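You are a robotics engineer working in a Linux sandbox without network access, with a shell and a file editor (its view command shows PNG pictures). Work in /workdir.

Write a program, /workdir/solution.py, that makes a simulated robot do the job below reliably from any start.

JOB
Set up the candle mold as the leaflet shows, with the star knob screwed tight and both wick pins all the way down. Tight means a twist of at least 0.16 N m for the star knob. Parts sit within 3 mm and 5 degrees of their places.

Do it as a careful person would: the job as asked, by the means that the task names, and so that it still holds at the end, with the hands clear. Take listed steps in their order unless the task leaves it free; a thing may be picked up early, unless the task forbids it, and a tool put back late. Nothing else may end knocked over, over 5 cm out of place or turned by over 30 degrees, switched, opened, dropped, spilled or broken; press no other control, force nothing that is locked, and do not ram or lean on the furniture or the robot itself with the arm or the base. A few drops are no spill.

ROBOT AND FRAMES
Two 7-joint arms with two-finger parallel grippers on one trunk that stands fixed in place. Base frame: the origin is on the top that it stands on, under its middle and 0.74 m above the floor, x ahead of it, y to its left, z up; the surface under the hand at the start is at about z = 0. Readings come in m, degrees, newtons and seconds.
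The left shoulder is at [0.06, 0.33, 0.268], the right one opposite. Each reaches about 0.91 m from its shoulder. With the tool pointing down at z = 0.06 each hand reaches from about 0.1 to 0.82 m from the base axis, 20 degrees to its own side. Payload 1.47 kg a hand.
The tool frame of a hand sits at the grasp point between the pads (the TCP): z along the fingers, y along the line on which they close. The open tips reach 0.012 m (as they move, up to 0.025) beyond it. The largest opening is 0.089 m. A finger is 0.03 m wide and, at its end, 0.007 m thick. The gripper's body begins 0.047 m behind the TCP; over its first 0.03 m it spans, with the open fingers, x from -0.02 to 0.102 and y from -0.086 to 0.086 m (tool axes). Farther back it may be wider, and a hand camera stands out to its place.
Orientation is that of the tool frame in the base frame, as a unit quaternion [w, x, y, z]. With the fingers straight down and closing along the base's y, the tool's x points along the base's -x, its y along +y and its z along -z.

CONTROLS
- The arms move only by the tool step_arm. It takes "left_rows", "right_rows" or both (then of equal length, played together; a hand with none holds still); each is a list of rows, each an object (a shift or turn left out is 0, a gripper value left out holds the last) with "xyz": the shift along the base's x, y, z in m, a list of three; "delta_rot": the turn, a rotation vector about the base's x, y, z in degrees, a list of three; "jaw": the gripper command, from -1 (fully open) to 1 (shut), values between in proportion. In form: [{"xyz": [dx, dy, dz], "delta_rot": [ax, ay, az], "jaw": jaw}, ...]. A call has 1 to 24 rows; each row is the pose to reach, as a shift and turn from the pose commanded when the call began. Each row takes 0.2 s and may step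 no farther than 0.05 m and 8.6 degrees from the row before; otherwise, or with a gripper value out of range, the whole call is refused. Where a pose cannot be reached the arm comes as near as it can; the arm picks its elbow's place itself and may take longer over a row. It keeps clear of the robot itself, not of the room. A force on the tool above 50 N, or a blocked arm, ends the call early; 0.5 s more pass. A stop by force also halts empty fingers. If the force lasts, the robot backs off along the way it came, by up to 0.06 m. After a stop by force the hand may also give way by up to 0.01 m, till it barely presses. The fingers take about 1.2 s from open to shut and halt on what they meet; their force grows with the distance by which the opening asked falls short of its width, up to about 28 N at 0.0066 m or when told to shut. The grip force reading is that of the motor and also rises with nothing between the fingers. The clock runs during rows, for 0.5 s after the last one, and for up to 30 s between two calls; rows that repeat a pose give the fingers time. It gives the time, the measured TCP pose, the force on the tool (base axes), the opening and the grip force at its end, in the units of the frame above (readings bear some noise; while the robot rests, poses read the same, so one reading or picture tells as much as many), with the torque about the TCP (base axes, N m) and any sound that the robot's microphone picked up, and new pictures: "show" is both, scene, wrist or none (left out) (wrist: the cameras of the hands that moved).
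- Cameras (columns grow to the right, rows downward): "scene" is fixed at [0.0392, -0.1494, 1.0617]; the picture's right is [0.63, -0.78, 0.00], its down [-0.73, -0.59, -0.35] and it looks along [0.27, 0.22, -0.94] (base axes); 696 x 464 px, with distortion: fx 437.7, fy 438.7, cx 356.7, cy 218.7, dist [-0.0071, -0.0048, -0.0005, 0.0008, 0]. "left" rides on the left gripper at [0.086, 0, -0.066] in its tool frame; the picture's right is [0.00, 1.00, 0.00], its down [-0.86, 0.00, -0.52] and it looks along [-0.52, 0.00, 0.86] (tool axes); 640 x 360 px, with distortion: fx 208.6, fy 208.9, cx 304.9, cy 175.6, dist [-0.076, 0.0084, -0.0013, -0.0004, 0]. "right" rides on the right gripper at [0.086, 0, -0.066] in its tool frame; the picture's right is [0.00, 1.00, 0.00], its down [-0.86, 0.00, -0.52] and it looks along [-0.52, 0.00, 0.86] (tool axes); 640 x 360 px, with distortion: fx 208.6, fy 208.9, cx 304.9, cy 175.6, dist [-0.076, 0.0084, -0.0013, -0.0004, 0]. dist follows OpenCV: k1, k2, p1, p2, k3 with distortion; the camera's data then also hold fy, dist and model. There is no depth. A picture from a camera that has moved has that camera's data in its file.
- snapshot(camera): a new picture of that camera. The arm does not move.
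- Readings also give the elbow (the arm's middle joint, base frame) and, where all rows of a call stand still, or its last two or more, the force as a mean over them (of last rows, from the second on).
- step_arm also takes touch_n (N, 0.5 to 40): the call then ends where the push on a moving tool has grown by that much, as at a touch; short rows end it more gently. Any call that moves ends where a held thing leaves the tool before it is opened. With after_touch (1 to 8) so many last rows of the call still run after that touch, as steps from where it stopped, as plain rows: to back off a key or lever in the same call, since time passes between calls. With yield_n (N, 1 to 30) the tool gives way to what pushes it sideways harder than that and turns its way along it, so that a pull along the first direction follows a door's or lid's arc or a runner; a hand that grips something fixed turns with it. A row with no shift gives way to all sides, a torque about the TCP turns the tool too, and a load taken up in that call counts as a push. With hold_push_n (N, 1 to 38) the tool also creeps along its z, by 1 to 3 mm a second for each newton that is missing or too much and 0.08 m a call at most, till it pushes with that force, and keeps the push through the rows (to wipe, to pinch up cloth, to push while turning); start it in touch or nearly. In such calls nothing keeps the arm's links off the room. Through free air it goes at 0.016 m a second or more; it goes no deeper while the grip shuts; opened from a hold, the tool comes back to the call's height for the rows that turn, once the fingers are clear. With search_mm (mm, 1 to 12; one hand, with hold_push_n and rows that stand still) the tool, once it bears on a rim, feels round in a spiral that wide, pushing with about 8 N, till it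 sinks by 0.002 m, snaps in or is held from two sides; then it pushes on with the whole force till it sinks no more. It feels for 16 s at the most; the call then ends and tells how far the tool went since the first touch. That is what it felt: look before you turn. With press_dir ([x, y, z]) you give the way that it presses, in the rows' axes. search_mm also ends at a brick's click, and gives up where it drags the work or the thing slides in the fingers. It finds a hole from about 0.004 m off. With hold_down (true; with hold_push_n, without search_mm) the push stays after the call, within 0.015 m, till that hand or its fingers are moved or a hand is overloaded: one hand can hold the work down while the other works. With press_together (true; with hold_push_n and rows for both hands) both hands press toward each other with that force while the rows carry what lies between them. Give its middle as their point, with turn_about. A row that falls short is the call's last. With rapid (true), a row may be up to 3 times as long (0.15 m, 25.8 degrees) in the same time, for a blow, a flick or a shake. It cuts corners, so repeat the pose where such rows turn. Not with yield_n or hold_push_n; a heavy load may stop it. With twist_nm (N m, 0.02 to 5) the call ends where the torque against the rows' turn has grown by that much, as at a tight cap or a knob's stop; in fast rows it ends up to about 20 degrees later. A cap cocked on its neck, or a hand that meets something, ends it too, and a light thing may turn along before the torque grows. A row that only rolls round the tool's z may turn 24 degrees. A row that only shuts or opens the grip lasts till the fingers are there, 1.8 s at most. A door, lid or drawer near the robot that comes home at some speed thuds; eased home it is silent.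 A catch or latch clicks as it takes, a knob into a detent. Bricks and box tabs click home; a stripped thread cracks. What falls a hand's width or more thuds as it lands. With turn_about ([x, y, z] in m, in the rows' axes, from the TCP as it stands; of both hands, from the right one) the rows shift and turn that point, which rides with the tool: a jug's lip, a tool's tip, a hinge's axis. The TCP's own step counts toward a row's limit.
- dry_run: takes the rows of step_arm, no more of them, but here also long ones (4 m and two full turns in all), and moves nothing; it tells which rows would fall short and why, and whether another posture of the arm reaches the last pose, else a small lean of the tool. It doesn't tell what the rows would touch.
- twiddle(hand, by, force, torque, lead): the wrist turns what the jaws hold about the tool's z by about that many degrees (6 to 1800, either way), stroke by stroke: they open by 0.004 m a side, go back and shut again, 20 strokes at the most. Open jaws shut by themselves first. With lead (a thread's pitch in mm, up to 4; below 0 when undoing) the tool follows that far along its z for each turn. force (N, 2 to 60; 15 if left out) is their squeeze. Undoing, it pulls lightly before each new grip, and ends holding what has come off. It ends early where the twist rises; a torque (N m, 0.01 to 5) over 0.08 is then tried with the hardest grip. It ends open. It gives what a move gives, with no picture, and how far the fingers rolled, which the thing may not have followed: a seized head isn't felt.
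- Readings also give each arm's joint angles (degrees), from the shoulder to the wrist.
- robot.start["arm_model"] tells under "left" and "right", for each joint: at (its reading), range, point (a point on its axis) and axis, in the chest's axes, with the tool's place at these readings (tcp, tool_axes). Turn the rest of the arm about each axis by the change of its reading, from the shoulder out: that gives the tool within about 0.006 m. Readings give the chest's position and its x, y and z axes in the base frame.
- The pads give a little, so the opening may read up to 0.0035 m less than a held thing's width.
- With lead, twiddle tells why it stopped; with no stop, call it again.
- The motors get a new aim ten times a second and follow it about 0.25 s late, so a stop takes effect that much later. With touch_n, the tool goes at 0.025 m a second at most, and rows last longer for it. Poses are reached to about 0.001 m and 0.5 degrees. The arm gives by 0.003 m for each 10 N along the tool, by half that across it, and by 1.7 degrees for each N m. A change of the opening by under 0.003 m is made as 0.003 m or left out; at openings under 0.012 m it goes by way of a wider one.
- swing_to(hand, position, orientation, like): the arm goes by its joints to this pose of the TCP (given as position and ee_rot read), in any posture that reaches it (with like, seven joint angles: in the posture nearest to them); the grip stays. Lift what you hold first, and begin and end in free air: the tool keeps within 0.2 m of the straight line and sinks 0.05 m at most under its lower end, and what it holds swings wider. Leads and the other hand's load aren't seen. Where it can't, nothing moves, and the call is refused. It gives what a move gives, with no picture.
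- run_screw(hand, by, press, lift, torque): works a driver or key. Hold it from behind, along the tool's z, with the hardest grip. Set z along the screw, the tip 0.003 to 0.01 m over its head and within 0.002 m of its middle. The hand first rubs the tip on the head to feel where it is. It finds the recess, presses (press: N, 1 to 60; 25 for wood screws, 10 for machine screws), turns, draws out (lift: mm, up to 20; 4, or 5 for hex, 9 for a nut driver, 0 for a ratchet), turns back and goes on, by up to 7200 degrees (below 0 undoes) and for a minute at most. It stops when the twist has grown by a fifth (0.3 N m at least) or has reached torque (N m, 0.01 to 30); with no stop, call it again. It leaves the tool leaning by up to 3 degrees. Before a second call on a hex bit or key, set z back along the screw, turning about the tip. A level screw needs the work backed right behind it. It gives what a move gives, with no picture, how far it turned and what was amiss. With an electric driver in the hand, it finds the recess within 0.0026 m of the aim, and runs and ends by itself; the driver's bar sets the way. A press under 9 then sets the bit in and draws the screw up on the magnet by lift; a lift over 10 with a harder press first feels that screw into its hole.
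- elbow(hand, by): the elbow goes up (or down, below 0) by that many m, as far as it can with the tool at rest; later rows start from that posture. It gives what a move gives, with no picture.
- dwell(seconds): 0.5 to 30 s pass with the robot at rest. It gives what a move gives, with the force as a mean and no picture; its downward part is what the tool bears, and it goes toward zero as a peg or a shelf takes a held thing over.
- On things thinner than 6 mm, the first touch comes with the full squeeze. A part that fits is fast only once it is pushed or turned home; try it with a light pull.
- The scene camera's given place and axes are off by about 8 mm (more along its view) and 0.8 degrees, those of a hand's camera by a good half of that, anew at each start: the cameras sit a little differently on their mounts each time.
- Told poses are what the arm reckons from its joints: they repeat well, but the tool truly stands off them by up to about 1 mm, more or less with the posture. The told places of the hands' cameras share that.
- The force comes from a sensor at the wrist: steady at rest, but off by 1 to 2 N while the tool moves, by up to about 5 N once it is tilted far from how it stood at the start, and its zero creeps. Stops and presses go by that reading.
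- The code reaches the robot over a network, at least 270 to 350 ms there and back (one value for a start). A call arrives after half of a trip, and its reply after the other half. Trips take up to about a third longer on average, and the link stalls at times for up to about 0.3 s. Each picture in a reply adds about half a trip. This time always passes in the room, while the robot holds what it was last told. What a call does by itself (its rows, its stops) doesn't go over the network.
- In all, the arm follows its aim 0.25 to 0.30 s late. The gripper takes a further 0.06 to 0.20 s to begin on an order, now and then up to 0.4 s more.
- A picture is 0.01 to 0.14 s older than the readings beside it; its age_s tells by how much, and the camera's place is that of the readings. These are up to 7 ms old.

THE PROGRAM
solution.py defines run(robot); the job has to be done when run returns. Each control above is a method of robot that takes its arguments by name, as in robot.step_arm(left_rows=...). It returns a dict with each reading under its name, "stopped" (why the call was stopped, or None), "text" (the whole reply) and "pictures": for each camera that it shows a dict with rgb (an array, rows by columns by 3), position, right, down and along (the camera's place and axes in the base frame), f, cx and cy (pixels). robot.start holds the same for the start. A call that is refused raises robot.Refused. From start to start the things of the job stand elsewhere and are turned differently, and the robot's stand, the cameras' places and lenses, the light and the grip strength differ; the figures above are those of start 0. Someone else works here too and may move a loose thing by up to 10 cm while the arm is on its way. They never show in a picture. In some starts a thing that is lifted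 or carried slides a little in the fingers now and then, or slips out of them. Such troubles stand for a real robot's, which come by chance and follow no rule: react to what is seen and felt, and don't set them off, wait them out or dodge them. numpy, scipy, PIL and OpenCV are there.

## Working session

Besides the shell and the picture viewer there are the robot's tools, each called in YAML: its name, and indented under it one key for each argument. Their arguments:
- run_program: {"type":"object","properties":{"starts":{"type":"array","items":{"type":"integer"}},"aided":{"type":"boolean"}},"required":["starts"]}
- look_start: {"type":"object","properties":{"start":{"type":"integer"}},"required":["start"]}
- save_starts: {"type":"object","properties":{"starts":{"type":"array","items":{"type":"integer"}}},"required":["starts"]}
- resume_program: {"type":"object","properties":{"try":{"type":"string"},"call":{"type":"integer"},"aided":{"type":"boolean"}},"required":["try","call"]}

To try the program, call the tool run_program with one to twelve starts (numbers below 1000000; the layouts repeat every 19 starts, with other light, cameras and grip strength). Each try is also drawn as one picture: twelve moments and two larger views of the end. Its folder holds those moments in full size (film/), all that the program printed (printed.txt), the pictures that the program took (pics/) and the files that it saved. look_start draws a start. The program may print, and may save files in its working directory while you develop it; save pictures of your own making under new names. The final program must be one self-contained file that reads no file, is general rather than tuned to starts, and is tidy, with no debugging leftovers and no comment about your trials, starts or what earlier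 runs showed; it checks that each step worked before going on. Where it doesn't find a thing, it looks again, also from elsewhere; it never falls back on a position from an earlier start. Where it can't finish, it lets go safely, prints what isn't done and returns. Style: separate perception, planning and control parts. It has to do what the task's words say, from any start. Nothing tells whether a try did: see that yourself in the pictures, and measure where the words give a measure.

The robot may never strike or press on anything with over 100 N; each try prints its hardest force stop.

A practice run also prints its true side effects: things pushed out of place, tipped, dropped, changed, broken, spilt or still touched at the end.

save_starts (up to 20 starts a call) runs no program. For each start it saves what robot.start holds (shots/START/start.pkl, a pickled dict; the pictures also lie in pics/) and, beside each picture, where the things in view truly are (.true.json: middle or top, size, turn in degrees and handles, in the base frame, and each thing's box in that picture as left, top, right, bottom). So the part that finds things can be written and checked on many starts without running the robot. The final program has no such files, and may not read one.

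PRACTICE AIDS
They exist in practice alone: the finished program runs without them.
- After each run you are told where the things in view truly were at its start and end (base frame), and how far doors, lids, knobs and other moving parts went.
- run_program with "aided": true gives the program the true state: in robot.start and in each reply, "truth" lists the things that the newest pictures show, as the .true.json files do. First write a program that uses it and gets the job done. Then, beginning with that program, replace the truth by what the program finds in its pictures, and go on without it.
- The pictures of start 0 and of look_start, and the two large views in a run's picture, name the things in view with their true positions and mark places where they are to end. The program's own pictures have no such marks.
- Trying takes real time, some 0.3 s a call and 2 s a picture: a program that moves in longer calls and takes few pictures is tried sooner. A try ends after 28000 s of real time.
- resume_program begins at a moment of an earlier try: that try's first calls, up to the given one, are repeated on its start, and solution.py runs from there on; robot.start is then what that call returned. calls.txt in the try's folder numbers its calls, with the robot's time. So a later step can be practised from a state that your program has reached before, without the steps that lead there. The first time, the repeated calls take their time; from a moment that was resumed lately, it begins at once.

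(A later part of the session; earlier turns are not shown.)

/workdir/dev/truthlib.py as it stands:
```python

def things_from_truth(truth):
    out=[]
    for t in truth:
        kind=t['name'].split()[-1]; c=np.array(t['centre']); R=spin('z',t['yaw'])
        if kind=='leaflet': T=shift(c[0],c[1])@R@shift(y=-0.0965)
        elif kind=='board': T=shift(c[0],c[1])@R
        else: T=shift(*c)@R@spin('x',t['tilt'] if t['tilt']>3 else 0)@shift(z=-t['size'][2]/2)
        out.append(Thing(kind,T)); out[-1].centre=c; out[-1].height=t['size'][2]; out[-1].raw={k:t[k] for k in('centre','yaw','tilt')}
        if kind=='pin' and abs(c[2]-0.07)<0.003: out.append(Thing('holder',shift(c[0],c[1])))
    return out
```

run_program:
  starts: [219,220,222,223,224,225,226,227,228,229,230,231]

```text
start 219: the program ran to its end; ended at 591 s after 232 calls; force stops 0; side effects: none; picture: runs/045_start219/film.png
truly, at the start (base frame, m): mold base middle [0.26, 0.125, 0.062], turned -113.0 degrees; mold seal middle [0.205, 0.283, 0.018], turned -90.0 degrees; mold tube middle [0.265, 0.37, 0.052], turned -90.0 degrees; wick pin middle [0.273, 0.281, 0.07], turned -90.0 degrees; mold seal middle [0.363, -0.201, 0.016], turned 103.0 degrees; mold tube middle [0.246, -0.267, 0.024], turned -179.0 degrees; wick pin middle [0.271, -0.081, 0.07], turned -90.0 degrees; mold yoke middle [0.332, 0.325, 0.018], turned -90.0 degrees; star knob middle [0.169, -0.191, 0.021], turned 149.0 degrees; candle mold leaflet middle [0.518, 0.163, 0.133], turned -89.0 degrees; star knob board middle [0.26, -0.125, 0.025], turned -90.0 degrees; yoke board middle [0.26, 0.325, 0.025], turned -90.0 degrees
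truly, at the end (base frame, m): mold base middle [0.26, 0.125, 0.062], turned -114.0 degrees; mold seal middle [0.278, 0.166, 0.019], turned 36.0 degrees; mold tube middle [0.242, 0.083, 0.062], turned -145.0 degrees; wick pin middle [0.242, 0.083, 0.08], turned -105.0 degrees; mold seal middle [0.243, 0.083, 0.019], turned 133.0 degrees; mold tube middle [0.278, 0.165, 0.062], turned -3.0 degrees; wick pin middle [0.278, 0.166, 0.08], turned -18.0 degrees; mold yoke middle [0.26, 0.124, 0.108], turned -113.0 degrees; star knob middle [0.26, 0.125, 0.128], turned 56.0 degrees
drops {'pin1': 'mold', 'pin-1': 'hover'}
At the pin: the pin slipped out.
At the pin: the pin slipped out.
The mold is set up.
se:r10 se:l-40 tu:r10 tu:l-50 yo:r0 kn:r0 pi:r0 pi:l0 cpu 82

start 220: the program ran to its end; ended at 659 s after 286 calls; force stops 0; side effects: none; picture: runs/045_start220/film.png
truly, at the start (base frame, m): mold base middle [0.482, -0.049, 0.062], turned 1.0 degrees; mold seal middle [0.317, -0.095, 0.018], turned 0.0 degrees; mold tube middle [0.23, -0.035, 0.052], turned 0.0 degrees; wick pin middle [0.319, -0.027, 0.07], turned 0.0 degrees; mold seal middle [0.727, -0.124, 0.018], turned 59.0 degrees; mold tube middle [0.743, -0.033, 0.052], turned 50.0 degrees; wick pin middle [0.681, -0.029, 0.07], turned 0.0 degrees; mold yoke middle [0.275, 0.032, 0.018], turned 0.0 degrees; star knob middle [0.762, 0.043, 0.021], turned 101.0 degrees; candle mold leaflet middle [0.599, 0.2, 0.133], turned 4.0 degrees; yoke board middle [0.275, -0.04, 0.025], turned 0.0 degrees; star knob board middle [0.725, -0.04, 0.025], turned 0.0 degrees
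truly, at the end (base frame, m): mold base middle [0.482, -0.049, 0.062], turned 1.0 degrees; mold seal middle [0.438, -0.051, 0.019], turned 50.0 degrees; mold tube middle [0.438, -0.051, 0.062], turned 54.0 degrees; wick pin middle [0.527, -0.049, 0.08], turned 61.0 degrees; mold seal middle [0.527, -0.049, 0.019], turned 168.0 degrees; mold tube middle [0.527, -0.049, 0.062], turned 17.0 degrees; wick pin middle [0.437, -0.051, 0.08], turned 59.0 degrees; mold yoke middle [0.482, -0.05, 0.108], turned 1.0 degrees; star knob middle [0.482, -0.049, 0.128], turned 43.0 degrees
drops {'pin-1': 'mold', 'tube1': 'hover'}
At the tube: the tube slipped out.
The tube does not show well in the hand.
At the tube: the right hand did not arrive: it fell short.
At the pin: the pin slipped out.
The mold is set up.
se:l0 se:r10 tu:l0 tu:r10 tu:r10 tu:l0 yo:l0 kn:l10* kn:l0 pi:r0 pi:l0 cpu 50

start 222: the program ran to its end; ended at 633 s after 272 calls; force stops 0; side effects: none; picture: runs/045_start222/film.png
truly, at the start (base frame, m): mold base middle [0.487, -0.044, 0.062], turned -22.0 degrees; mold seal middle [0.317, -0.095, 0.018], turned 0.0 degrees; mold tube middle [0.23, -0.035, 0.052], turned 0.0 degrees; wick pin middle [0.319, -0.027, 0.07], turned 0.0 degrees; mold seal middle [0.708, -0.127, 0.018], turned 100.0 degrees; mold tube middle [0.711, 0.034, 0.052], turned 6.0 degrees; wick pin middle [0.681, -0.029, 0.07], turned 0.0 degrees; mold yoke middle [0.275, 0.032, 0.018], turned 0.0 degrees; star knob middle [0.822, 0.026, 0.014], turned 127.0 degrees; candle mold leaflet middle [0.581, 0.185, 0.133], turned 0.0 degrees; yoke board middle [0.275, -0.04, 0.025], turned 0.0 degrees
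truly, at the end (base frame, m): mold base middle [0.488, -0.046, 0.062], turned -20.0 degrees; mold seal middle [0.446, -0.03, 0.019], turned 29.0 degrees; mold tube middle [0.446, -0.031, 0.062], turned 40.0 degrees; wick pin middle [0.53, -0.06, 0.08], turned 69.0 degrees; mold seal middle [0.531, -0.061, 0.019], turned 153.0 degrees; mold tube middle [0.53, -0.061, 0.062], turned 60.0 degrees; wick pin middle [0.446, -0.03, 0.08], turned 31.0 degrees; mold yoke middle [0.488, -0.045, 0.108], turned -20.0 degrees; star knob middle [0.488, -0.046, 0.128], turned -8.0 degrees
drops {'pin1': 'hover', 'pin-1': 'lift'}
At the pin: the pin slipped out.
At the pin: the pin slipped out.
The mold is set up.
se:l0 se:r10 tu:l0 tu:l10 yo:l0 kn:r105* kn:r0 pi:l0 pi:r0 pi:l0 cpu 52

start 223: the program ran to its end; ended at 688 s after 276 calls; force stops 0; side effects: none; picture: runs/045_start223/film.png
truly, at the start (base frame, m): mold base middle [0.251, 0.115, 0.062], turned -73.0 degrees; mold seal middle [0.205, 0.283, 0.018], turned -90.0 degrees; mold tube middle [0.265, 0.37, 0.052], turned -90.0 degrees; wick pin middle [0.273, 0.281, 0.07], turned -90.0 degrees; mold seal middle [0.158, -0.104, 0.016], turned -31.0 degrees; mold tube middle [0.418, -0.203, 0.024], turned -100.0 degrees; wick pin middle [0.271, -0.081, 0.07], turned -90.0 degrees; mold yoke middle [0.332, 0.325, 0.018], turned -90.0 degrees; star knob middle [0.265, -0.193, 0.021], turned -7.0 degrees; candle mold leaflet middle [0.492, 0.151, 0.133], turned -85.0 degrees; yoke board middle [0.26, 0.325, 0.025], turned -90.0 degrees; star knob board middle [0.26, -0.125, 0.025], turned -90.0 degrees
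truly, at the end (base frame, m): mold base middle [0.247, 0.125, 0.062], turned -69.0 degrees; mold seal middle [0.231, 0.168, 0.019], turned 56.0 degrees; mold tube middle [0.264, 0.083, 0.062], turned -56.0 degrees; wick pin middle [0.263, 0.083, 0.08], turned 174.0 degrees; mold seal middle [0.264, 0.083, 0.019], turned -134.0 degrees; mold tube middle [0.231, 0.168, 0.062], turned 17.0 degrees; wick pin middle [0.231, 0.168, 0.08], turned 178.0 degrees; mold yoke middle [0.247, 0.125, 0.108], turned -69.0 degrees; star knob middle [0.247, 0.125, 0.128], turned -79.0 degrees
drops {'knob0': 'mold', 'tube1': 'lift'}
At the tube: the tube slipped out.
At the knob: the knob slipped out.
At the knob: things at the base are not as they were.
The mold is set up.
se:l10 se:l40 tu:r10 tu:r-30 tu:l-50 yo:r0 kn:l0 kn:l0 pi:r0 pi:r0 cpu 115

start 224: the program ran to its end; ended at 770 s after 292 calls; force stops 0; side effects: none; picture: runs/045_start224/film.png
truly, at the start (base frame, m): mold base middle [0.25, 0.124, 0.062], turned -84.0 degrees; mold seal middle [0.205, 0.283, 0.018], turned -90.0 degrees; mold tube middle [0.265, 0.37, 0.052], turned -90.0 degrees; wick pin middle [0.273, 0.281, 0.07], turned -90.0 degrees; mold seal middle [0.156, -0.143, 0.016], turned -137.0 degrees; mold tube middle [0.338, -0.263, 0.024], turned 3.0 degrees; wick pin middle [0.271, -0.081, 0.07], turned -90.0 degrees; mold yoke middle [0.332, 0.325, 0.018], turned -90.0 degrees; star knob middle [0.261, -0.199, 0.021], turned -120.0 degrees; candle mold leaflet middle [0.497, 0.131, 0.133], turned -89.0 degrees; star knob board middle [0.26, -0.125, 0.025], turned -90.0 degrees; yoke board middle [0.26, 0.325, 0.025], turned -90.0 degrees
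truly, at the end (base frame, m): mold base middle [0.249, 0.125, 0.062], turned -84.0 degrees; mold seal middle [0.245, 0.17, 0.019], turned 160.0 degrees; mold tube middle [0.245, 0.17, 0.062], turned -161.0 degrees; wick pin middle [0.253, 0.081, 0.08], turned -174.0 degrees; mold seal middle [0.253, 0.08, 0.019], turned 66.0 degrees; mold tube middle [0.253, 0.08, 0.062], turned 120.0 degrees; wick pin middle [0.245, 0.17, 0.08], turned -18.0 degrees; mold yoke middle [0.249, 0.125, 0.108], turned -85.0 degrees; star knob middle [0.249, 0.125, 0.128], turned -169.0 degrees
drops {'yoke0': 'hover', 'tube-1': 'lift'}
At the tube: things at the tube are not as they were.
At the tube: the tube slipped out.
At the yoke: the yoke slipped out.
The mold is set up.
se:l10 se:l0 tu:r10 tu:l-10 tu:l-60 tu:l-60 tu:l-10 yo:r0 kn:l0 pi:r0 pi:r0 cpu 171

start 225: the program ran to its end; ended at 765 s after 277 calls; force stops 0; side effects: mold tube1 on the floor; picture: runs/045_start225/film.png
truly, at the start (base frame, m): mold base middle [0.492, 0.036, 0.062], turned -178.0 degrees; mold seal middle [0.683, 0.095, 0.018], turned 180.0 degrees; mold tube middle [0.77, 0.035, 0.052], turned 180.0 degrees; wick pin middle [0.681, 0.027, 0.07], turned 180.0 degrees; mold seal middle [0.297, 0.144, 0.015], turned 101.0 degrees; mold tube middle [0.263, 0.054, 0.052], turned 125.0 degrees; wick pin middle [0.319, 0.029, 0.07], turned -180.0 degrees; mold yoke middle [0.725, -0.032, 0.018], turned 180.0 degrees; star knob middle [0.203, -0.026, 0.021], turned -68.0 degrees; candle mold leaflet middle [0.606, -0.19, 0.133], turned 176.0 degrees; star knob board middle [0.275, 0.04, 0.025], turned 180.0 degrees
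truly, at the end (base frame, m): mold base middle [0.492, 0.036, 0.062], turned -178.0 degrees; mold seal middle [0.537, 0.037, 0.019], turned 88.0 degrees; mold tube middle [0.537, 0.037, 0.063], turned -156.0 degrees; wick pin middle [0.681, 0.027, 0.07], turned 180.0 degrees; mold seal middle [0.447, 0.034, 0.019], turned 51.0 degrees; wick pin middle [0.318, 0.028, 0.07], turned -180.0 degrees; mold yoke middle [0.725, -0.032, 0.018], turned 180.0 degrees; star knob middle [0.202, -0.026, 0.021], turned -68.0 degrees
drops {'tube1': 'lift', 'tube-1': 'mid'}
At the tube: it was dropped.
At the tube: no way was found to take the tube.
At the tube: no way was found to take the tube.
At the tube: no way was found to take the tube.
At the tube: no way was found to take the tube.
At the tube: no way was found to take the tube.
At the tube: no way was found to take the tube.
Not done: a tube is not fitted, a yoke is not fitted, a knob is not fitted, a pin is not fitted, a pin is not fitted, the knob is not tight.
se:l10 se:r10 tu:l0 tu:l20 cpu 262

start 226: the program ran to its end; ended at 1488 s after 665 calls; force stops 0; side effects: none; picture: runs/045_start226/film.png
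truly, at the start (base frame, m): mold base middle [0.475, -0.052, 0.062], turned -2.0 degrees; mold seal middle [0.317, -0.095, 0.018], turned 0.0 degrees; mold tube middle [0.23, -0.035, 0.052], turned 0.0 degrees; wick pin middle [0.319, -0.027, 0.07], turned 0.0 degrees; mold seal middle [0.683, -0.095, 0.018], turned 0.0 degrees; mold tube middle [0.874, -0.002, 0.024], turned -85.0 degrees; wick pin middle [0.681, -0.027, 0.07], turned 0.0 degrees; mold yoke middle [0.275, 0.032, 0.018], turned 0.0 degrees; star knob middle [0.75, -0.069, 0.021], turned -73.0 degrees; candle mold leaflet middle [0.551, 0.185, 0.133], turned 4.0 degrees; yoke board middle [0.275, -0.04, 0.025], turned 0.0 degrees
truly, at the end (base frame, m): mold base middle [0.475, -0.052, 0.062], turned -2.0 degrees; mold seal middle [0.52, -0.054, 0.019], turned -47.0 degrees; mold tube middle [0.431, -0.049, 0.062], turned 87.0 degrees; wick pin middle [0.431, -0.05, 0.08], turned 53.0 degrees; mold seal middle [0.43, -0.049, 0.019], turned -56.0 degrees; mold tube middle [0.521, -0.053, 0.062], turned -23.0 degrees; wick pin middle [0.52, -0.053, 0.08], turned -73.0 degrees; mold yoke middle [0.475, -0.052, 0.108], turned -2.0 degrees; star knob middle [0.475, -0.052, 0.128], turned -85.0 degrees
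drops {'tube-1': 'hover', 'seal1': 'mid'}
At the seal: it was dropped.
At the seal: things at the seal are not as they were.
The tube does not show well in the hand.
At the tube: the left hand did not arrive: it fell short.
The tube does not show well in the hand.
At the tube: the left hand did not arrive: it fell short.
The tube does not show well in the hand.
At the tube: the tube slipped out.
At the tube: things at the tube are not as they were.
At the tube: the tube does not sit in its place.
At the knob: things at the knob are not as they were.
The mold is set up.
se:r0 se:l0 se:r0 se:r-120* se:r-120* se:r-120* se:r-120* se:r-120* se:r-120* se:r-120* se:r-120* se:r-120* se:r-120* se:r-120* se:r-120* se:r-120* se:r-120* se:r-120* se:r-120* se:r-120* se:r-120* se:r-120* se:r0 tu:l0 tu:r0 tu:r0 tu:r-50 tu:r-50 tu:r0 yo:r0 kn:r-120* kn:r-10* kn:l0 pi:l0 pi:r0 cpu 285

start 227: the program ran to its end; ended at 1721 s after 697 calls; force stops 0; side effects: none; picture: runs/045_start227/film.png
truly, at the start (base frame, m): mold base middle [0.256, 0.129, 0.062], turned -80.0 degrees; mold seal middle [0.205, 0.283, 0.018], turned -90.0 degrees; mold tube middle [0.265, 0.37, 0.052], turned -90.0 degrees; wick pin middle [0.273, 0.281, 0.07], turned -90.0 degrees; mold seal middle [0.161, -0.202, 0.018], turned -91.0 degrees; mold tube middle [0.285, -0.209, 0.052], turned 106.0 degrees; wick pin middle [0.267, -0.098, 0.07], turned -92.0 degrees; mold yoke middle [0.332, 0.325, 0.018], turned -90.0 degrees; star knob middle [0.377, -0.106, 0.016], turned 104.0 degrees; candle mold leaflet middle [0.532, 0.073, 0.133], turned -85.0 degrees; star knob board middle [0.255, -0.142, 0.025], turned -92.0 degrees; yoke board middle [0.26, 0.325, 0.025], turned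 -90.0 degrees
truly, at the end (base frame, m): mold base middle [0.256, 0.129, 0.062], turned -79.0 degrees; mold seal middle [0.264, 0.085, 0.019], turned -121.0 degrees; mold tube middle [0.265, 0.084, 0.062], turned -129.0 degrees; wick pin middle [0.247, 0.173, 0.08], turned -25.0 degrees; mold seal middle [0.247, 0.173, 0.019], turned 28.0 degrees; mold tube middle [0.247, 0.172, 0.062], turned 157.0 degrees; wick pin middle [0.265, 0.085, 0.08], turned -42.0 degrees; mold yoke middle [0.256, 0.129, 0.108], turned 101.0 degrees; star knob middle [0.256, 0.129, 0.128], turned -146.0 degrees
drops {'yoke0': 'mid', 'pin-1': 'mold'}
At the seal: the left arm was stopped on its way: stopped (left hand): the held thing left the tool; the commanded pose is now the measured one.
At the tube: the tube slipped out.
At the yoke: it was dropped.
At the yoke: no way was found to take the yoke.
At the yoke: no way was found to take the yoke.
At the yoke: no way was found to take the yoke.
At the yoke: things at the yoke are not as they were.
At the yoke: no way was found to take the yoke.
At the yoke: things at the yoke are not as they were.
At the knob: the knob slipped out.
At the pin: the pin slipped out.
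The mold is set up.
se:l20 se:r-120* se:r0 se:l40 tu:l0 tu:l10 tu:r10 yo:r0 yo:r-150* yo:r-150* yo:l-5* yo:r-30* yo:l-60 kn:l0* kn:r0* kn:r0* kn:r0* kn:r150* kn:r150* kn:r-120* kn:l60* kn:l0 pi:r0 pi:l0 cpu 400

start 228: the program ran to its end; ended at 670 s after 271 calls; force stops 0; side effects: none; picture: runs/045_start228/film.png
truly, at the start (base frame, m): mold base middle [0.261, 0.128, 0.062], turned -85.0 degrees; mold seal middle [0.205, 0.283, 0.018], turned -90.0 degrees; mold tube middle [0.265, 0.37, 0.052], turned -90.0 degrees; wick pin middle [0.273, 0.281, 0.07], turned -90.0 degrees; mold seal middle [0.201, -0.083, 0.018], turned -90.0 degrees; mold tube middle [0.382, -0.258, 0.025], turned 7.0 degrees; wick pin middle [0.269, -0.081, 0.07], turned -90.0 degrees; mold yoke middle [0.332, 0.325, 0.018], turned -90.0 degrees; star knob middle [0.19, -0.202, 0.021], turned 169.0 degrees; candle mold leaflet middle [0.532, 0.119, 0.133], turned -82.0 degrees; yoke board middle [0.26, 0.325, 0.025], turned -90.0 degrees; star knob board middle [0.257, -0.125, 0.025], turned -90.0 degrees
truly, at the end (base frame, m): mold base middle [0.261, 0.128, 0.062], turned -85.0 degrees; mold seal middle [0.257, 0.173, 0.019], turned 159.0 degrees; mold tube middle [0.264, 0.084, 0.062], turned -78.0 degrees; wick pin middle [0.265, 0.083, 0.08], turned -44.0 degrees; mold seal middle [0.265, 0.083, 0.019], turned -23.0 degrees; mold tube middle [0.257, 0.172, 0.062], turned -54.0 degrees; wick pin middle [0.257, 0.173, 0.08], turned -139.0 degrees; mold yoke middle [0.261, 0.128, 0.108], turned -85.0 degrees; star knob middle [0.261, 0.128, 0.128], turned 143.0 degrees
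drops {'seal-1': 'lift', 'tube1': 'lift'}
At the seal: the seal slipped out.
At the seal: things at the seal are not as they were.
At the tube: the tube slipped out.
At the tube: things at the tube are not as they were.
The mold is set up.
se:r0 se:l0 se:l0 se:l0 tu:r10 tu:r-30 tu:l-40 tu:l-40 yo:r0 kn:r0 pi:r0 pi:r0 cpu 100

start 229: the program ran to its end; ended at 725 s after 304 calls; force stops 0; side effects: none; picture: runs/045_start229/film.png
truly, at the start (base frame, m): mold base middle [0.509, 0.045, 0.062], turned -179.0 degrees; mold seal middle [0.683, 0.095, 0.018], turned 180.0 degrees; mold tube middle [0.77, 0.035, 0.052], turned 180.0 degrees; wick pin middle [0.681, 0.027, 0.07], turned 180.0 degrees; mold seal middle [0.31, 0.101, 0.018], turned 179.0 degrees; mold tube middle [0.211, 0.101, 0.052], turned 158.0 degrees; wick pin middle [0.311, 0.033, 0.07], turned 179.0 degrees; mold yoke middle [0.725, -0.032, 0.018], turned 180.0 degrees; star knob middle [0.213, -0.003, 0.021], turned -21.0 degrees; candle mold leaflet middle [0.596, -0.202, 0.133], turned 171.0 degrees; star knob board middle [0.267, 0.047, 0.025], turned 179.0 degrees
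truly, at the end (base frame, m): mold base middle [0.509, 0.046, 0.062], turned -179.0 degrees; mold seal middle [0.463, 0.045, 0.019], turned 166.0 degrees; mold tube middle [0.463, 0.044, 0.062], turned -144.0 degrees; wick pin middle [0.554, 0.047, 0.08], turned -118.0 degrees; mold seal middle [0.554, 0.047, 0.019], turned -133.0 degrees; mold tube middle [0.553, 0.047, 0.062], turned 100.0 degrees; wick pin middle [0.463, 0.044, 0.08], turned 132.0 degrees; mold yoke middle [0.509, 0.046, 0.108], turned -178.0 degrees; star knob middle [0.509, 0.046, 0.128], turned -24.0 degrees
drops {'knob0': 'lift', 'seal1': 'lift'}
At the seal: the seal slipped out.
At the knob: the knob slipped out.
At the knob: things at the knob are not as they were.
The mold is set up.
se:r0 se:l10 se:l0 tu:l0 tu:l20 yo:r10 kn:l0 kn:r-120* kn:r60* kn:l0 kn:l0 pi:l0 pi:l0 cpu 117

start 230: the program ran to its end; ended at 689 s after 294 calls; force stops 0; side effects: none; picture: runs/045_start230/film.png
truly, at the start (base frame, m): mold base middle [0.493, -0.043, 0.062], turned 7.0 degrees; mold seal middle [0.317, -0.095, 0.018], turned 0.0 degrees; mold tube middle [0.23, -0.035, 0.052], turned 0.0 degrees; wick pin middle [0.319, -0.027, 0.07], turned 0.0 degrees; mold seal middle [0.7, 0.029, 0.018], turned 94.0 degrees; mold tube middle [0.778, -0.114, 0.052], turned -131.0 degrees; wick pin middle [0.681, -0.025, 0.07], turned -5.0 degrees; mold yoke middle [0.275, 0.032, 0.018], turned 0.0 degrees; star knob middle [0.764, 0.008, 0.021], turned 58.0 degrees; candle mold leaflet middle [0.544, 0.224, 0.133], turned -11.0 degrees; star knob board middle [0.724, -0.04, 0.025], turned -5.0 degrees; yoke board middle [0.275, -0.04, 0.025], turned 0.0 degrees
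truly, at the end (base frame, m): mold base middle [0.493, -0.043, 0.062], turned 7.0 degrees; mold seal middle [0.449, -0.048, 0.019], turned -64.0 degrees; mold tube middle [0.539, -0.037, 0.062], turned 50.0 degrees; wick pin middle [0.45, -0.048, 0.08], turned -42.0 degrees; mold seal middle [0.538, -0.037, 0.019], turned 21.0 degrees; mold tube middle [0.449, -0.048, 0.062], turned -153.0 degrees; wick pin middle [0.538, -0.038, 0.08], turned -94.0 degrees; mold yoke middle [0.494, -0.043, 0.108], turned 7.0 degrees; star knob middle [0.493, -0.043, 0.128], turned 3.0 degrees
drops {'pin-1': 'lift', 'yoke0': 'mold'}
At the seal: things at the seal are not as they were.
The tube does not show well in the hand.
At the tube: the left arm was stopped on its way: stopped (left hand): the held thing left the tool; the commanded pose is now the measured one.
At the tube: the right arm was stopped on its way: stopped (right hand): the held thing left the tool; the commanded pose is now the measured one.
At the yoke: the yoke slipped out.
At the pin: the pin slipped out.
The mold is set up.
se:l0 se:l10 se:r10 tu:l0 tu:l0 tu:r10 tu:r0 yo:r0 kn:l20* kn:l0 pi:l0 pi:r0 pi:l0 cpu 55

start 231: the program ran to its end; ended at 668 s after 277 calls; force stops 0; side effects: none; picture: runs/045_start231/film.png
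truly, at the start (base frame, m): mold base middle [0.48, -0.043, 0.062], turned 2.0 degrees; mold seal middle [0.267, -0.095, 0.018], turned 0.0 degrees; mold tube middle [0.18, -0.035, 0.052], turned 0.0 degrees; wick pin middle [0.269, -0.027, 0.07], turned 0.0 degrees; mold seal middle [0.662, -0.084, 0.018], turned 120.0 degrees; mold tube middle [0.811, -0.157, 0.024], turned -129.0 degrees; wick pin middle [0.64, -0.028, 0.07], turned 0.0 degrees; mold yoke middle [0.225, 0.032, 0.018], turned 0.0 degrees; star knob middle [0.702, 0.044, 0.021], turned -121.0 degrees; candle mold leaflet middle [0.539, 0.223, 0.133], turned -11.0 degrees; yoke board middle [0.225, -0.04, 0.025], turned 0.0 degrees
truly, at the end (base frame, m): mold base middle [0.48, -0.044, 0.062], turned 1.0 degrees; mold seal middle [0.435, -0.045, 0.019], turned 51.0 degrees; mold tube middle [0.435, -0.045, 0.062], turned 7.0 degrees; wick pin middle [0.435, -0.045, 0.08], turned 52.0 degrees; mold seal middle [0.526, -0.042, 0.019], turned -149.0 degrees; mold tube middle [0.526, -0.042, 0.062], turned 8.0 degrees; wick pin middle [0.525, -0.042, 0.08], turned 38.0 degrees; mold yoke middle [0.48, -0.044, 0.108], turned 2.0 degrees; star knob middle [0.48, -0.044, 0.128], turned 167.0 degrees
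drops {'seal-1': 'mold', 'tube1': 'lift'}
At the seal: the seal slipped out.
At the tube: things at the tube are not as they were.
At the tube: the tube slipped out.
The mold is set up.
se:l0 se:l0 se:r0 tu:l0 tu:r-45 tu:r-45 tu:r60 yo:r0 kn:l0 pi:l0 pi:l0 cpu 65
```

```bash
cd /workdir; cat dev/build.sh; wc -l dev/src/*; ls runs | tail -15
```

```text
#!/bin/bash
# build.sh: development build; build.sh final: the program alone
cd /workdir
if [ "$1" = final ]; then cat dev/src/[0-5]*.py > solution.py; else cat dev/src/[0-5]*.py dev/truthlib.py dev/dbg.py "$@" > solution.py; fi
python3 -m py_compile solution.py && wc -l solution.py
   173 dev/src/00_head.py
   171 dev/src/10_parts.py
    18 dev/src/15_hand.py
   292 dev/src/20_perception.py
   462 dev/src/25_scene.py
   294 dev/src/30_planning.py
   170 dev/src/35_grasps.py
   181 dev/src/38_planner.py
   190 dev/src/40_control.py
   349 dev/src/50_job.py
  2300 total
044_start216
044_start217
044_start218
045_start219
045_start220
045_start222
045_start223
045_start224
045_start225
045_start226
045_start227
045_start228
045_start229
045_start230
045_start231
```

```bash
cd /workdir; cat runs/045_start226/log.txt | cut -c1-200 | head -150
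```

```text
>> survey 
   c1 t1 step_ l 1x xyz=[0.0, 0.0, 10.7]  -> [366.2, 139.7, 379.4] F[0.0, -0.1, 0.0] Tz0.0 op88.8/0 
   c2 t2 step_ r 2x xyz=[0.0, 0.0, 40.6]  -> [347.8, -180.0, 379.7] F[-0.1, -0.3, 0.0] Tz0.0 op88.8/0 
   c3 t6 swing l   -> [199.8, 599.9, 399.7] F[0.2, -0.1, -0.1] Tz0.0 op88.8/0 
   c4 t10 swing r   -> [320.1, -200.1, 379.7] F[-0.9, -0.5, 0.7] Tz0.03 op88.8/0 
   c5 view1
   c6 t14 swing r   -> [500.4, 0.2, 379.8] F[-0.7, 0.1, -0.2] Tz-0.03 op88.8/0 
   c7 view2
   c8 t16 swing r   -> [465.9, -263.3, 426.4] F[-0.1, -0.3, -0.2] Tz0.01 op88.8/0 
   c9 t18 swing r   -> [199.3, -600.6, 399.6] F[-0.1, -0.3, -0.3] Tz0.01 op88.8/0 
   c10 t22 swing l   -> [320.5, 200.5, 380.0] F[0.1, -0.1, 0.1] Tz0.0 op88.8/0 
   c11 view3
   c12 t25 swing l   -> [500.7, 0.0, 379.6] F[0.0, 0.1, 0.0] Tz0.02 op88.8/0 
   c13 view4
   c14 t34 swing l   -> [502.0, -35.8, 199.4] F[0.0, 0.0, -0.4] Tz0.0 op88.8/0 
   c15 view5
   c16 t38 swing l   -> [456.6, -33.0, 199.6] F[0.1, -0.2, -0.1] Tz0.0 op88.8/0 
   c17 view6
   c18 t42 swing l   -> [462.0, -78.9, 200.0] F[0.0, -0.1, 0.0] Tz0.01 op88.8/0 
   c19 view7
   c20 t46 swing l   -> [469.4, 373.2, 425.6] F[0.1, -0.1, -0.2] Tz0.0 op88.8/0 
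   c21 t48 swing l   -> [199.3, 599.8, 399.2] F[-0.3, 0.3, 0.2] Tz0.0 op88.8/0 
   c22 t49 swing r   -> [402.6, -558.3, 426.1] F[-0.2, 0.0, -0.2] Tz0.0 op88.8/0 
   c23 t52 swing r   -> [462.9, -25.1, 199.6] F[-0.3, -0.1, -0.2] Tz0.01 op88.8/0 
   c24 view8
   c25 t56 swing r   -> [450.1, -69.5, 199.7] F[-0.1, -0.1, 0.0] Tz0.01 op88.8/0 
   c26 view9
   c27 t59 swing r   -> [496.2, -74.2, 199.6] F[0.0, -0.3, -0.1] Tz0.02 op88.8/0 
   c28 view10
<< survey [('leaflet', [558.0, 90.0, -0.0], 0), ('base', [476.0, -51.0, 1.0], 0), ('board', [725.0, -42.0, -0.0], 0), ('board', [276.0, -39.0, -0.0], 0), ('tube', [232.0, -34.0, 9.0], 0), ('tube', [83
>> fetch 
<< fetch 21
>> take ('se:r0', 1.8)
   c29 t75 step_ r 1x jaw=-0.53  -> [496.0, -74.2, 199.7] F[-0.2, -0.2, 0.0] Tz0.01 op68.0/0 
   c30 t77 swing r   -> [682.7, -97.5, 175.1] F[-0.2, 0.0, -0.4] Tz0.0 op68.0/0 
>> look_at 
   c31 view11
<< look_at ('seal', None, 0.95)
   c32 t80 step_ r 3x xyz=[0.0, 0.0, -98.9]  -> [683.2, -96.9, 76.2] F[-0.6, -0.1, 0.0] Tz0.0 op68.0/0 
>> look_at 
   c33 view12
<< look_at ('seal', None, 0.93)
   c34 t83 step_ r 7x xyz=[2.3, 3.5, -41.0] delta_rot=[-0.05, 1.27, 0.07] {'touch_n': 5} -> [684.7, -93.9, 35.3] F[-0.3, -0.1, -0.1] Tz0.01 op68.0/0 
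   c35 t85 step_ r 1x jaw=1.0  -> [685.3, -93.7, 36.6] F[-1.0, -0.5, 2.3] Tz0.03 op45.2/24 
   c36 t87 step_ r 4x xyz=[0.0, 0.0, 138.9] delta_rot=[0.05, -1.27, -0.07]  -> [684.8, -93.1, 174.6] F[-0.3, -0.2, -0.1] Tz0.01 op45.2/24 
   c37 view13
>> check_hold 
<< check_hold (None, [0.75, 0.75, 0.8, 0.8])
>> deliver 
   c38 t90 swing r   -> [430.1, -49.4, 175.1] F[0.1, -0.1, -0.6] Tz0.01 op45.2/24 
>> insert 
>> sight 
>> look_at 
   c39 view14
>> check_hold 
<< check_hold (None, [0.6, 0.6, 0.63, 0.64])
<< look_at ('base', None, 0.84)
<< sight ([429.9, -48.6, 37.4], [0.4, 0.4, 27.2])
   c40 t94 step_ r 9x xyz=[-0.6, 0.7, -125.6] delta_rot=[0.08, -0.04, -0.02]  -> [429.8, -48.2, 49.3] F[-0.2, -0.1, -0.5] Tz0.0 op45.2/24 
>> sight 
>> look_at 
   c41 view15
>> check_hold 
<< check_hold (None, [0.57, 0.58, 0.6, 0.6])
<< look_at ('base', None, 0.74)
<< sight ([430.7, -48.4, 37.4], [0.4, 0.1, 27.0])
   c42 t96 step_ r 1x xyz=[0.8, 0.2, -7.0] delta_rot=[0.25, -0.06, 0.02]  -> [430.6, -48.7, 42.6] F[-0.1, -0.6, -0.6] Tz0.0 op45.2/25 
>> lower 
   c43 t98 step_ r 8x xyz=[0.0, 0.0, -7.2] {'touch_n': 3} -> [430.7, -48.8, 38.8] F[-0.4, -0.1, 0.4] Tz0.0 op45.2/24 stopped in row 7 (right hand): the force on the tool changed by as much as was aske
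   c44 t99 step_ r 3x xyz=[0.0, 0.0, 0.0] {'hold_push_n': 5} -> [430.8, -48.5, 38.7] F[-3.2, -1.5, 6.6] Tz-0.08 op45.2/24 
<< lower 1.3
   c45 t101 step_ r 1x jaw=-0.53  -> [430.8, -48.5, 38.6] F[-0.2, -0.2, -0.1] Tz0.01 op68.0/0 
   c46 t103 step_ r 3x xyz=[-0.2, -0.2, 40.0]  -> [430.5, -48.8, 75.9] F[-0.2, -0.1, -0.4] Tz0.0 op68.0/0 
   c47 view16
report seal 0.91 [-0.0, 0.6, -0.2] 0.9
   c48 t105 step_ r 3x xyz=[-0.1, -0.5, 99.1] delta_rot=[-0.32, 0.15, 0.19]  -> [430.0, -49.4, 174.7] F[-0.1, -0.1, -0.4] Tz0.0 op68.0/0 
>> fetch 
<< fetch 23
>> take ('se:l0', 2.3)
   c49 t108 step_ l 1x jaw=-0.53  -> [200.1, 599.4, 399.7] F[0.2, 0.2, 0.0] Tz0.01 op68.0/0 
   c50 t110 swing r   -> [464.5, -403.7, 426.3] F[-0.1, -0.1, -0.3] Tz0.0 op68.0/0 
   c51 t113 swing r   -> [201.4, -599.3, 400.1] F[-0.2, -0.2, -0.3] Tz0.01 op68.0/0 
   c52 t115 swing l   -> [471.8, 322.0, 424.9] F[0.1, 0.3, 0.3] Tz-0.02 op68.0/0 
   c53 t117 swing l   -> [317.4, -94.6, 174.5] F[0.2, 0.1, 0.4] Tz0.0 op68.0/0 
>> look_at 
   c54 view17
<< look_at ('seal', None, 0.86)
   c55 t120 step_ l 3x xyz=[-0.0, -0.0, -99.1]  -> [318.1, -94.8, 76.0] F[-0.1, 0.3, 0.0] Tz0.0 op68.0/0 
>> look_at 
   c56 view18
<< look_at ('seal', None, 0.9)
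   c57 t125 step_ l 7x xyz=[-1.2, -1.1, -40.5] delta_rot=[0.13, 0.44, 0.05] {'touch_n': 5} -> [317.0, -95.6, 36.1] F[0.0, 0.4, 0.1] Tz0.01 op68.0/0 
   c58 t128 step_ l 1x jaw=1.0  -> [317.0, -95.7, 36.6] F[-0.2, 1.0, 2.4] Tz0.01 op45.2/25 
   c59 t129 step_ l 4x xyz=[0.0, 0.0, 139.1] delta_rot=[-0.13, -0.44, -0.05]  -> [316.3, -94.6, 173.8] F[0.1, 0.3, -0.3] Tz0.01 op45.2/24 
   c60 view19
>> check_hold 
<< check_hold (None, [0.75, 0.75, 0.75, 0.76])
>> deliver 
   c61 t133 swing l   -> [418.0, -89.0, 178.8] F[-0.1, 0.4, -0.1] Tz0.01 op45.2/24 
## DROP seal [418.0, -89.0, 178.8]
   c62 t134 step_ l 1x jaw=-0.53  -> [418.1, -89.0, 178.9] F[0.1, 0.3, 0.3] Tz0.01 op68.0/0 
   c63 t136 step_ l 1x jaw=1.0  -> [418.0, -89.0, 178.8] F[-0.1, 0.4, 0.3] Tz0.01 op0.0/23 
!! deliver Trouble it was dropped
   c64 t138 step_ l 1x jaw=-0.53  -> [418.0, -89.0, 178.7] F[0.0, 0.3, 0.3] Tz0.01 op68.0/0 
>> search 
   c65 view20
<< search [('base', [476.0, -53.0, 68.0], 0), ('seal', [451.0, -113.0, 9.0], 0), [('seal', 1)]]
>> fetch 
<< fetch 26
>> take ('se:r0', 2.8)
   c66 t143 swing l   -> [470.5, 356.3, 425.2] F[0.0, 0.2, -0.1] Tz0.01 op68.0/0 
   c67 t145 swing l   -> [198.9, 600.2, 399.7] F[-0.2, 0.6, 0.6] Tz0.01 op68.0/0 
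   c68 t147 swing r   -> [451.1, -112.3, 175.0] F[0.1, -0.2, -0.2] Tz0.0 op68.0/0 
>> look_at 
   c69 view21
!! look_at Moved things at the seal are not as they were
!! take Moved things at the seal are not as they were
>> fetch 
<< fetch 33
>> take ('se:r-120*', 19.4)
   c70 t158 swing r   -> [461.2, -158.8, 235.1] F[-1.0, 1.5, 0.6] Tz-0.08 op68.0/0 
   c71 t159 swing r   -> [461.5, -159.9, 174.8] F[-1.1, 1.5, 0.6] Tz-0.09 op68.0/0 
>> look_at 
   c72 view22
<< look_at ('seal', None, 0.9)
   c73 t162 step_ r 4x xyz=[0.0, 0.0, -129.0]  -> [461.0, -159.3, 45.3] F[-0.8, 1.4, 0.9] Tz-0.07 op68.0/0 
>> look_at 
   c74 view23
<< look_at ('seal', None, 0.8)
   c75 t166 step_ r 7x xyz=[-9.4, 35.6, -18.4] delta_rot=[-1.48, 3.04, 0.22] {'touch_n': 5} -> [451.2, -123.9, 27.7] F[-0.8, 1.4, 0.6] Tz-0.05 op68.0/0 
   c76 t168 step_ r 1x jaw=1.0  -> [451.7, -124.5, 28.0] F[-0.6, 1.3, 0.9] Tz-0.06 op44.8/25 
   c77 t170 step_ r 5x xyz=[0.0, 0.0, 147.9] delta_rot=[1.48, -3.04, -0.22]  -> [450.9, -123.9, 175.5] F[-1.2, 1.3, 0.2] Tz-0.1 op44.8/26 
   c78 view24
>> check_hold 
<< check_hold (None, [0.39, 0.57, 0.74, 0.78])
>> deliver 
>> set_down 
   c79 t172 swing r   -> [447.9, -183.6, 179.5] F[0.9, 1.4, -0.9] Tz0.18 op44.8/25 
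   c80 view25
>> check_hold 
<< check_hold (None, [0.76, 0.78, 0.77, 0.79])
   c81 t175 step_ r 4x xyz=[0.1, 0.1, -137.2]  -> [447.6, -183.0, 42.2] F[1.0, 1.1, -1.0] Tz0.14 op44.8/26 
   c82 t178 step_ r 12x xyz=[0.0, 0.0, -12.0] {'touch_n': 3} -> [448.2, -183.3, 35.3] F[1.2, 1.5, 0.0] Tz0.19 op44.8/26 stopped in row 10 (right hand): the force on the tool changed by as much as was 
   c83 t179 step_ r 1x jaw=-0.53  -> [448.2, -183.3, 35.2] F[1.1, 1.3, -0.5] Tz0.17 op67.6/0 
   c84 t181 step_ r 3x xyz=[27.1, -10.8, 27.3]  -> [474.7, -194.2, 62.4] F[0.9, 1.2, -0.9] Tz0.15 op67.6/0 
   c85 t182 step_ r 3x xyz=[-0.6, -0.6, 112.5] delta_rot=[0.09, 0.04, 0.13]  -> [474.3, -194.9, 174.9] F[0.7, 1.3, -0.9] Tz0.16 op67.6/0 
>> search 
   c86 view26
<< search [('base', [475.0, -50.0, 68.0], 0), ('seal', [444.0, -181.0, 9.0], 178), [('seal', 1)]]
>> fetch 
```

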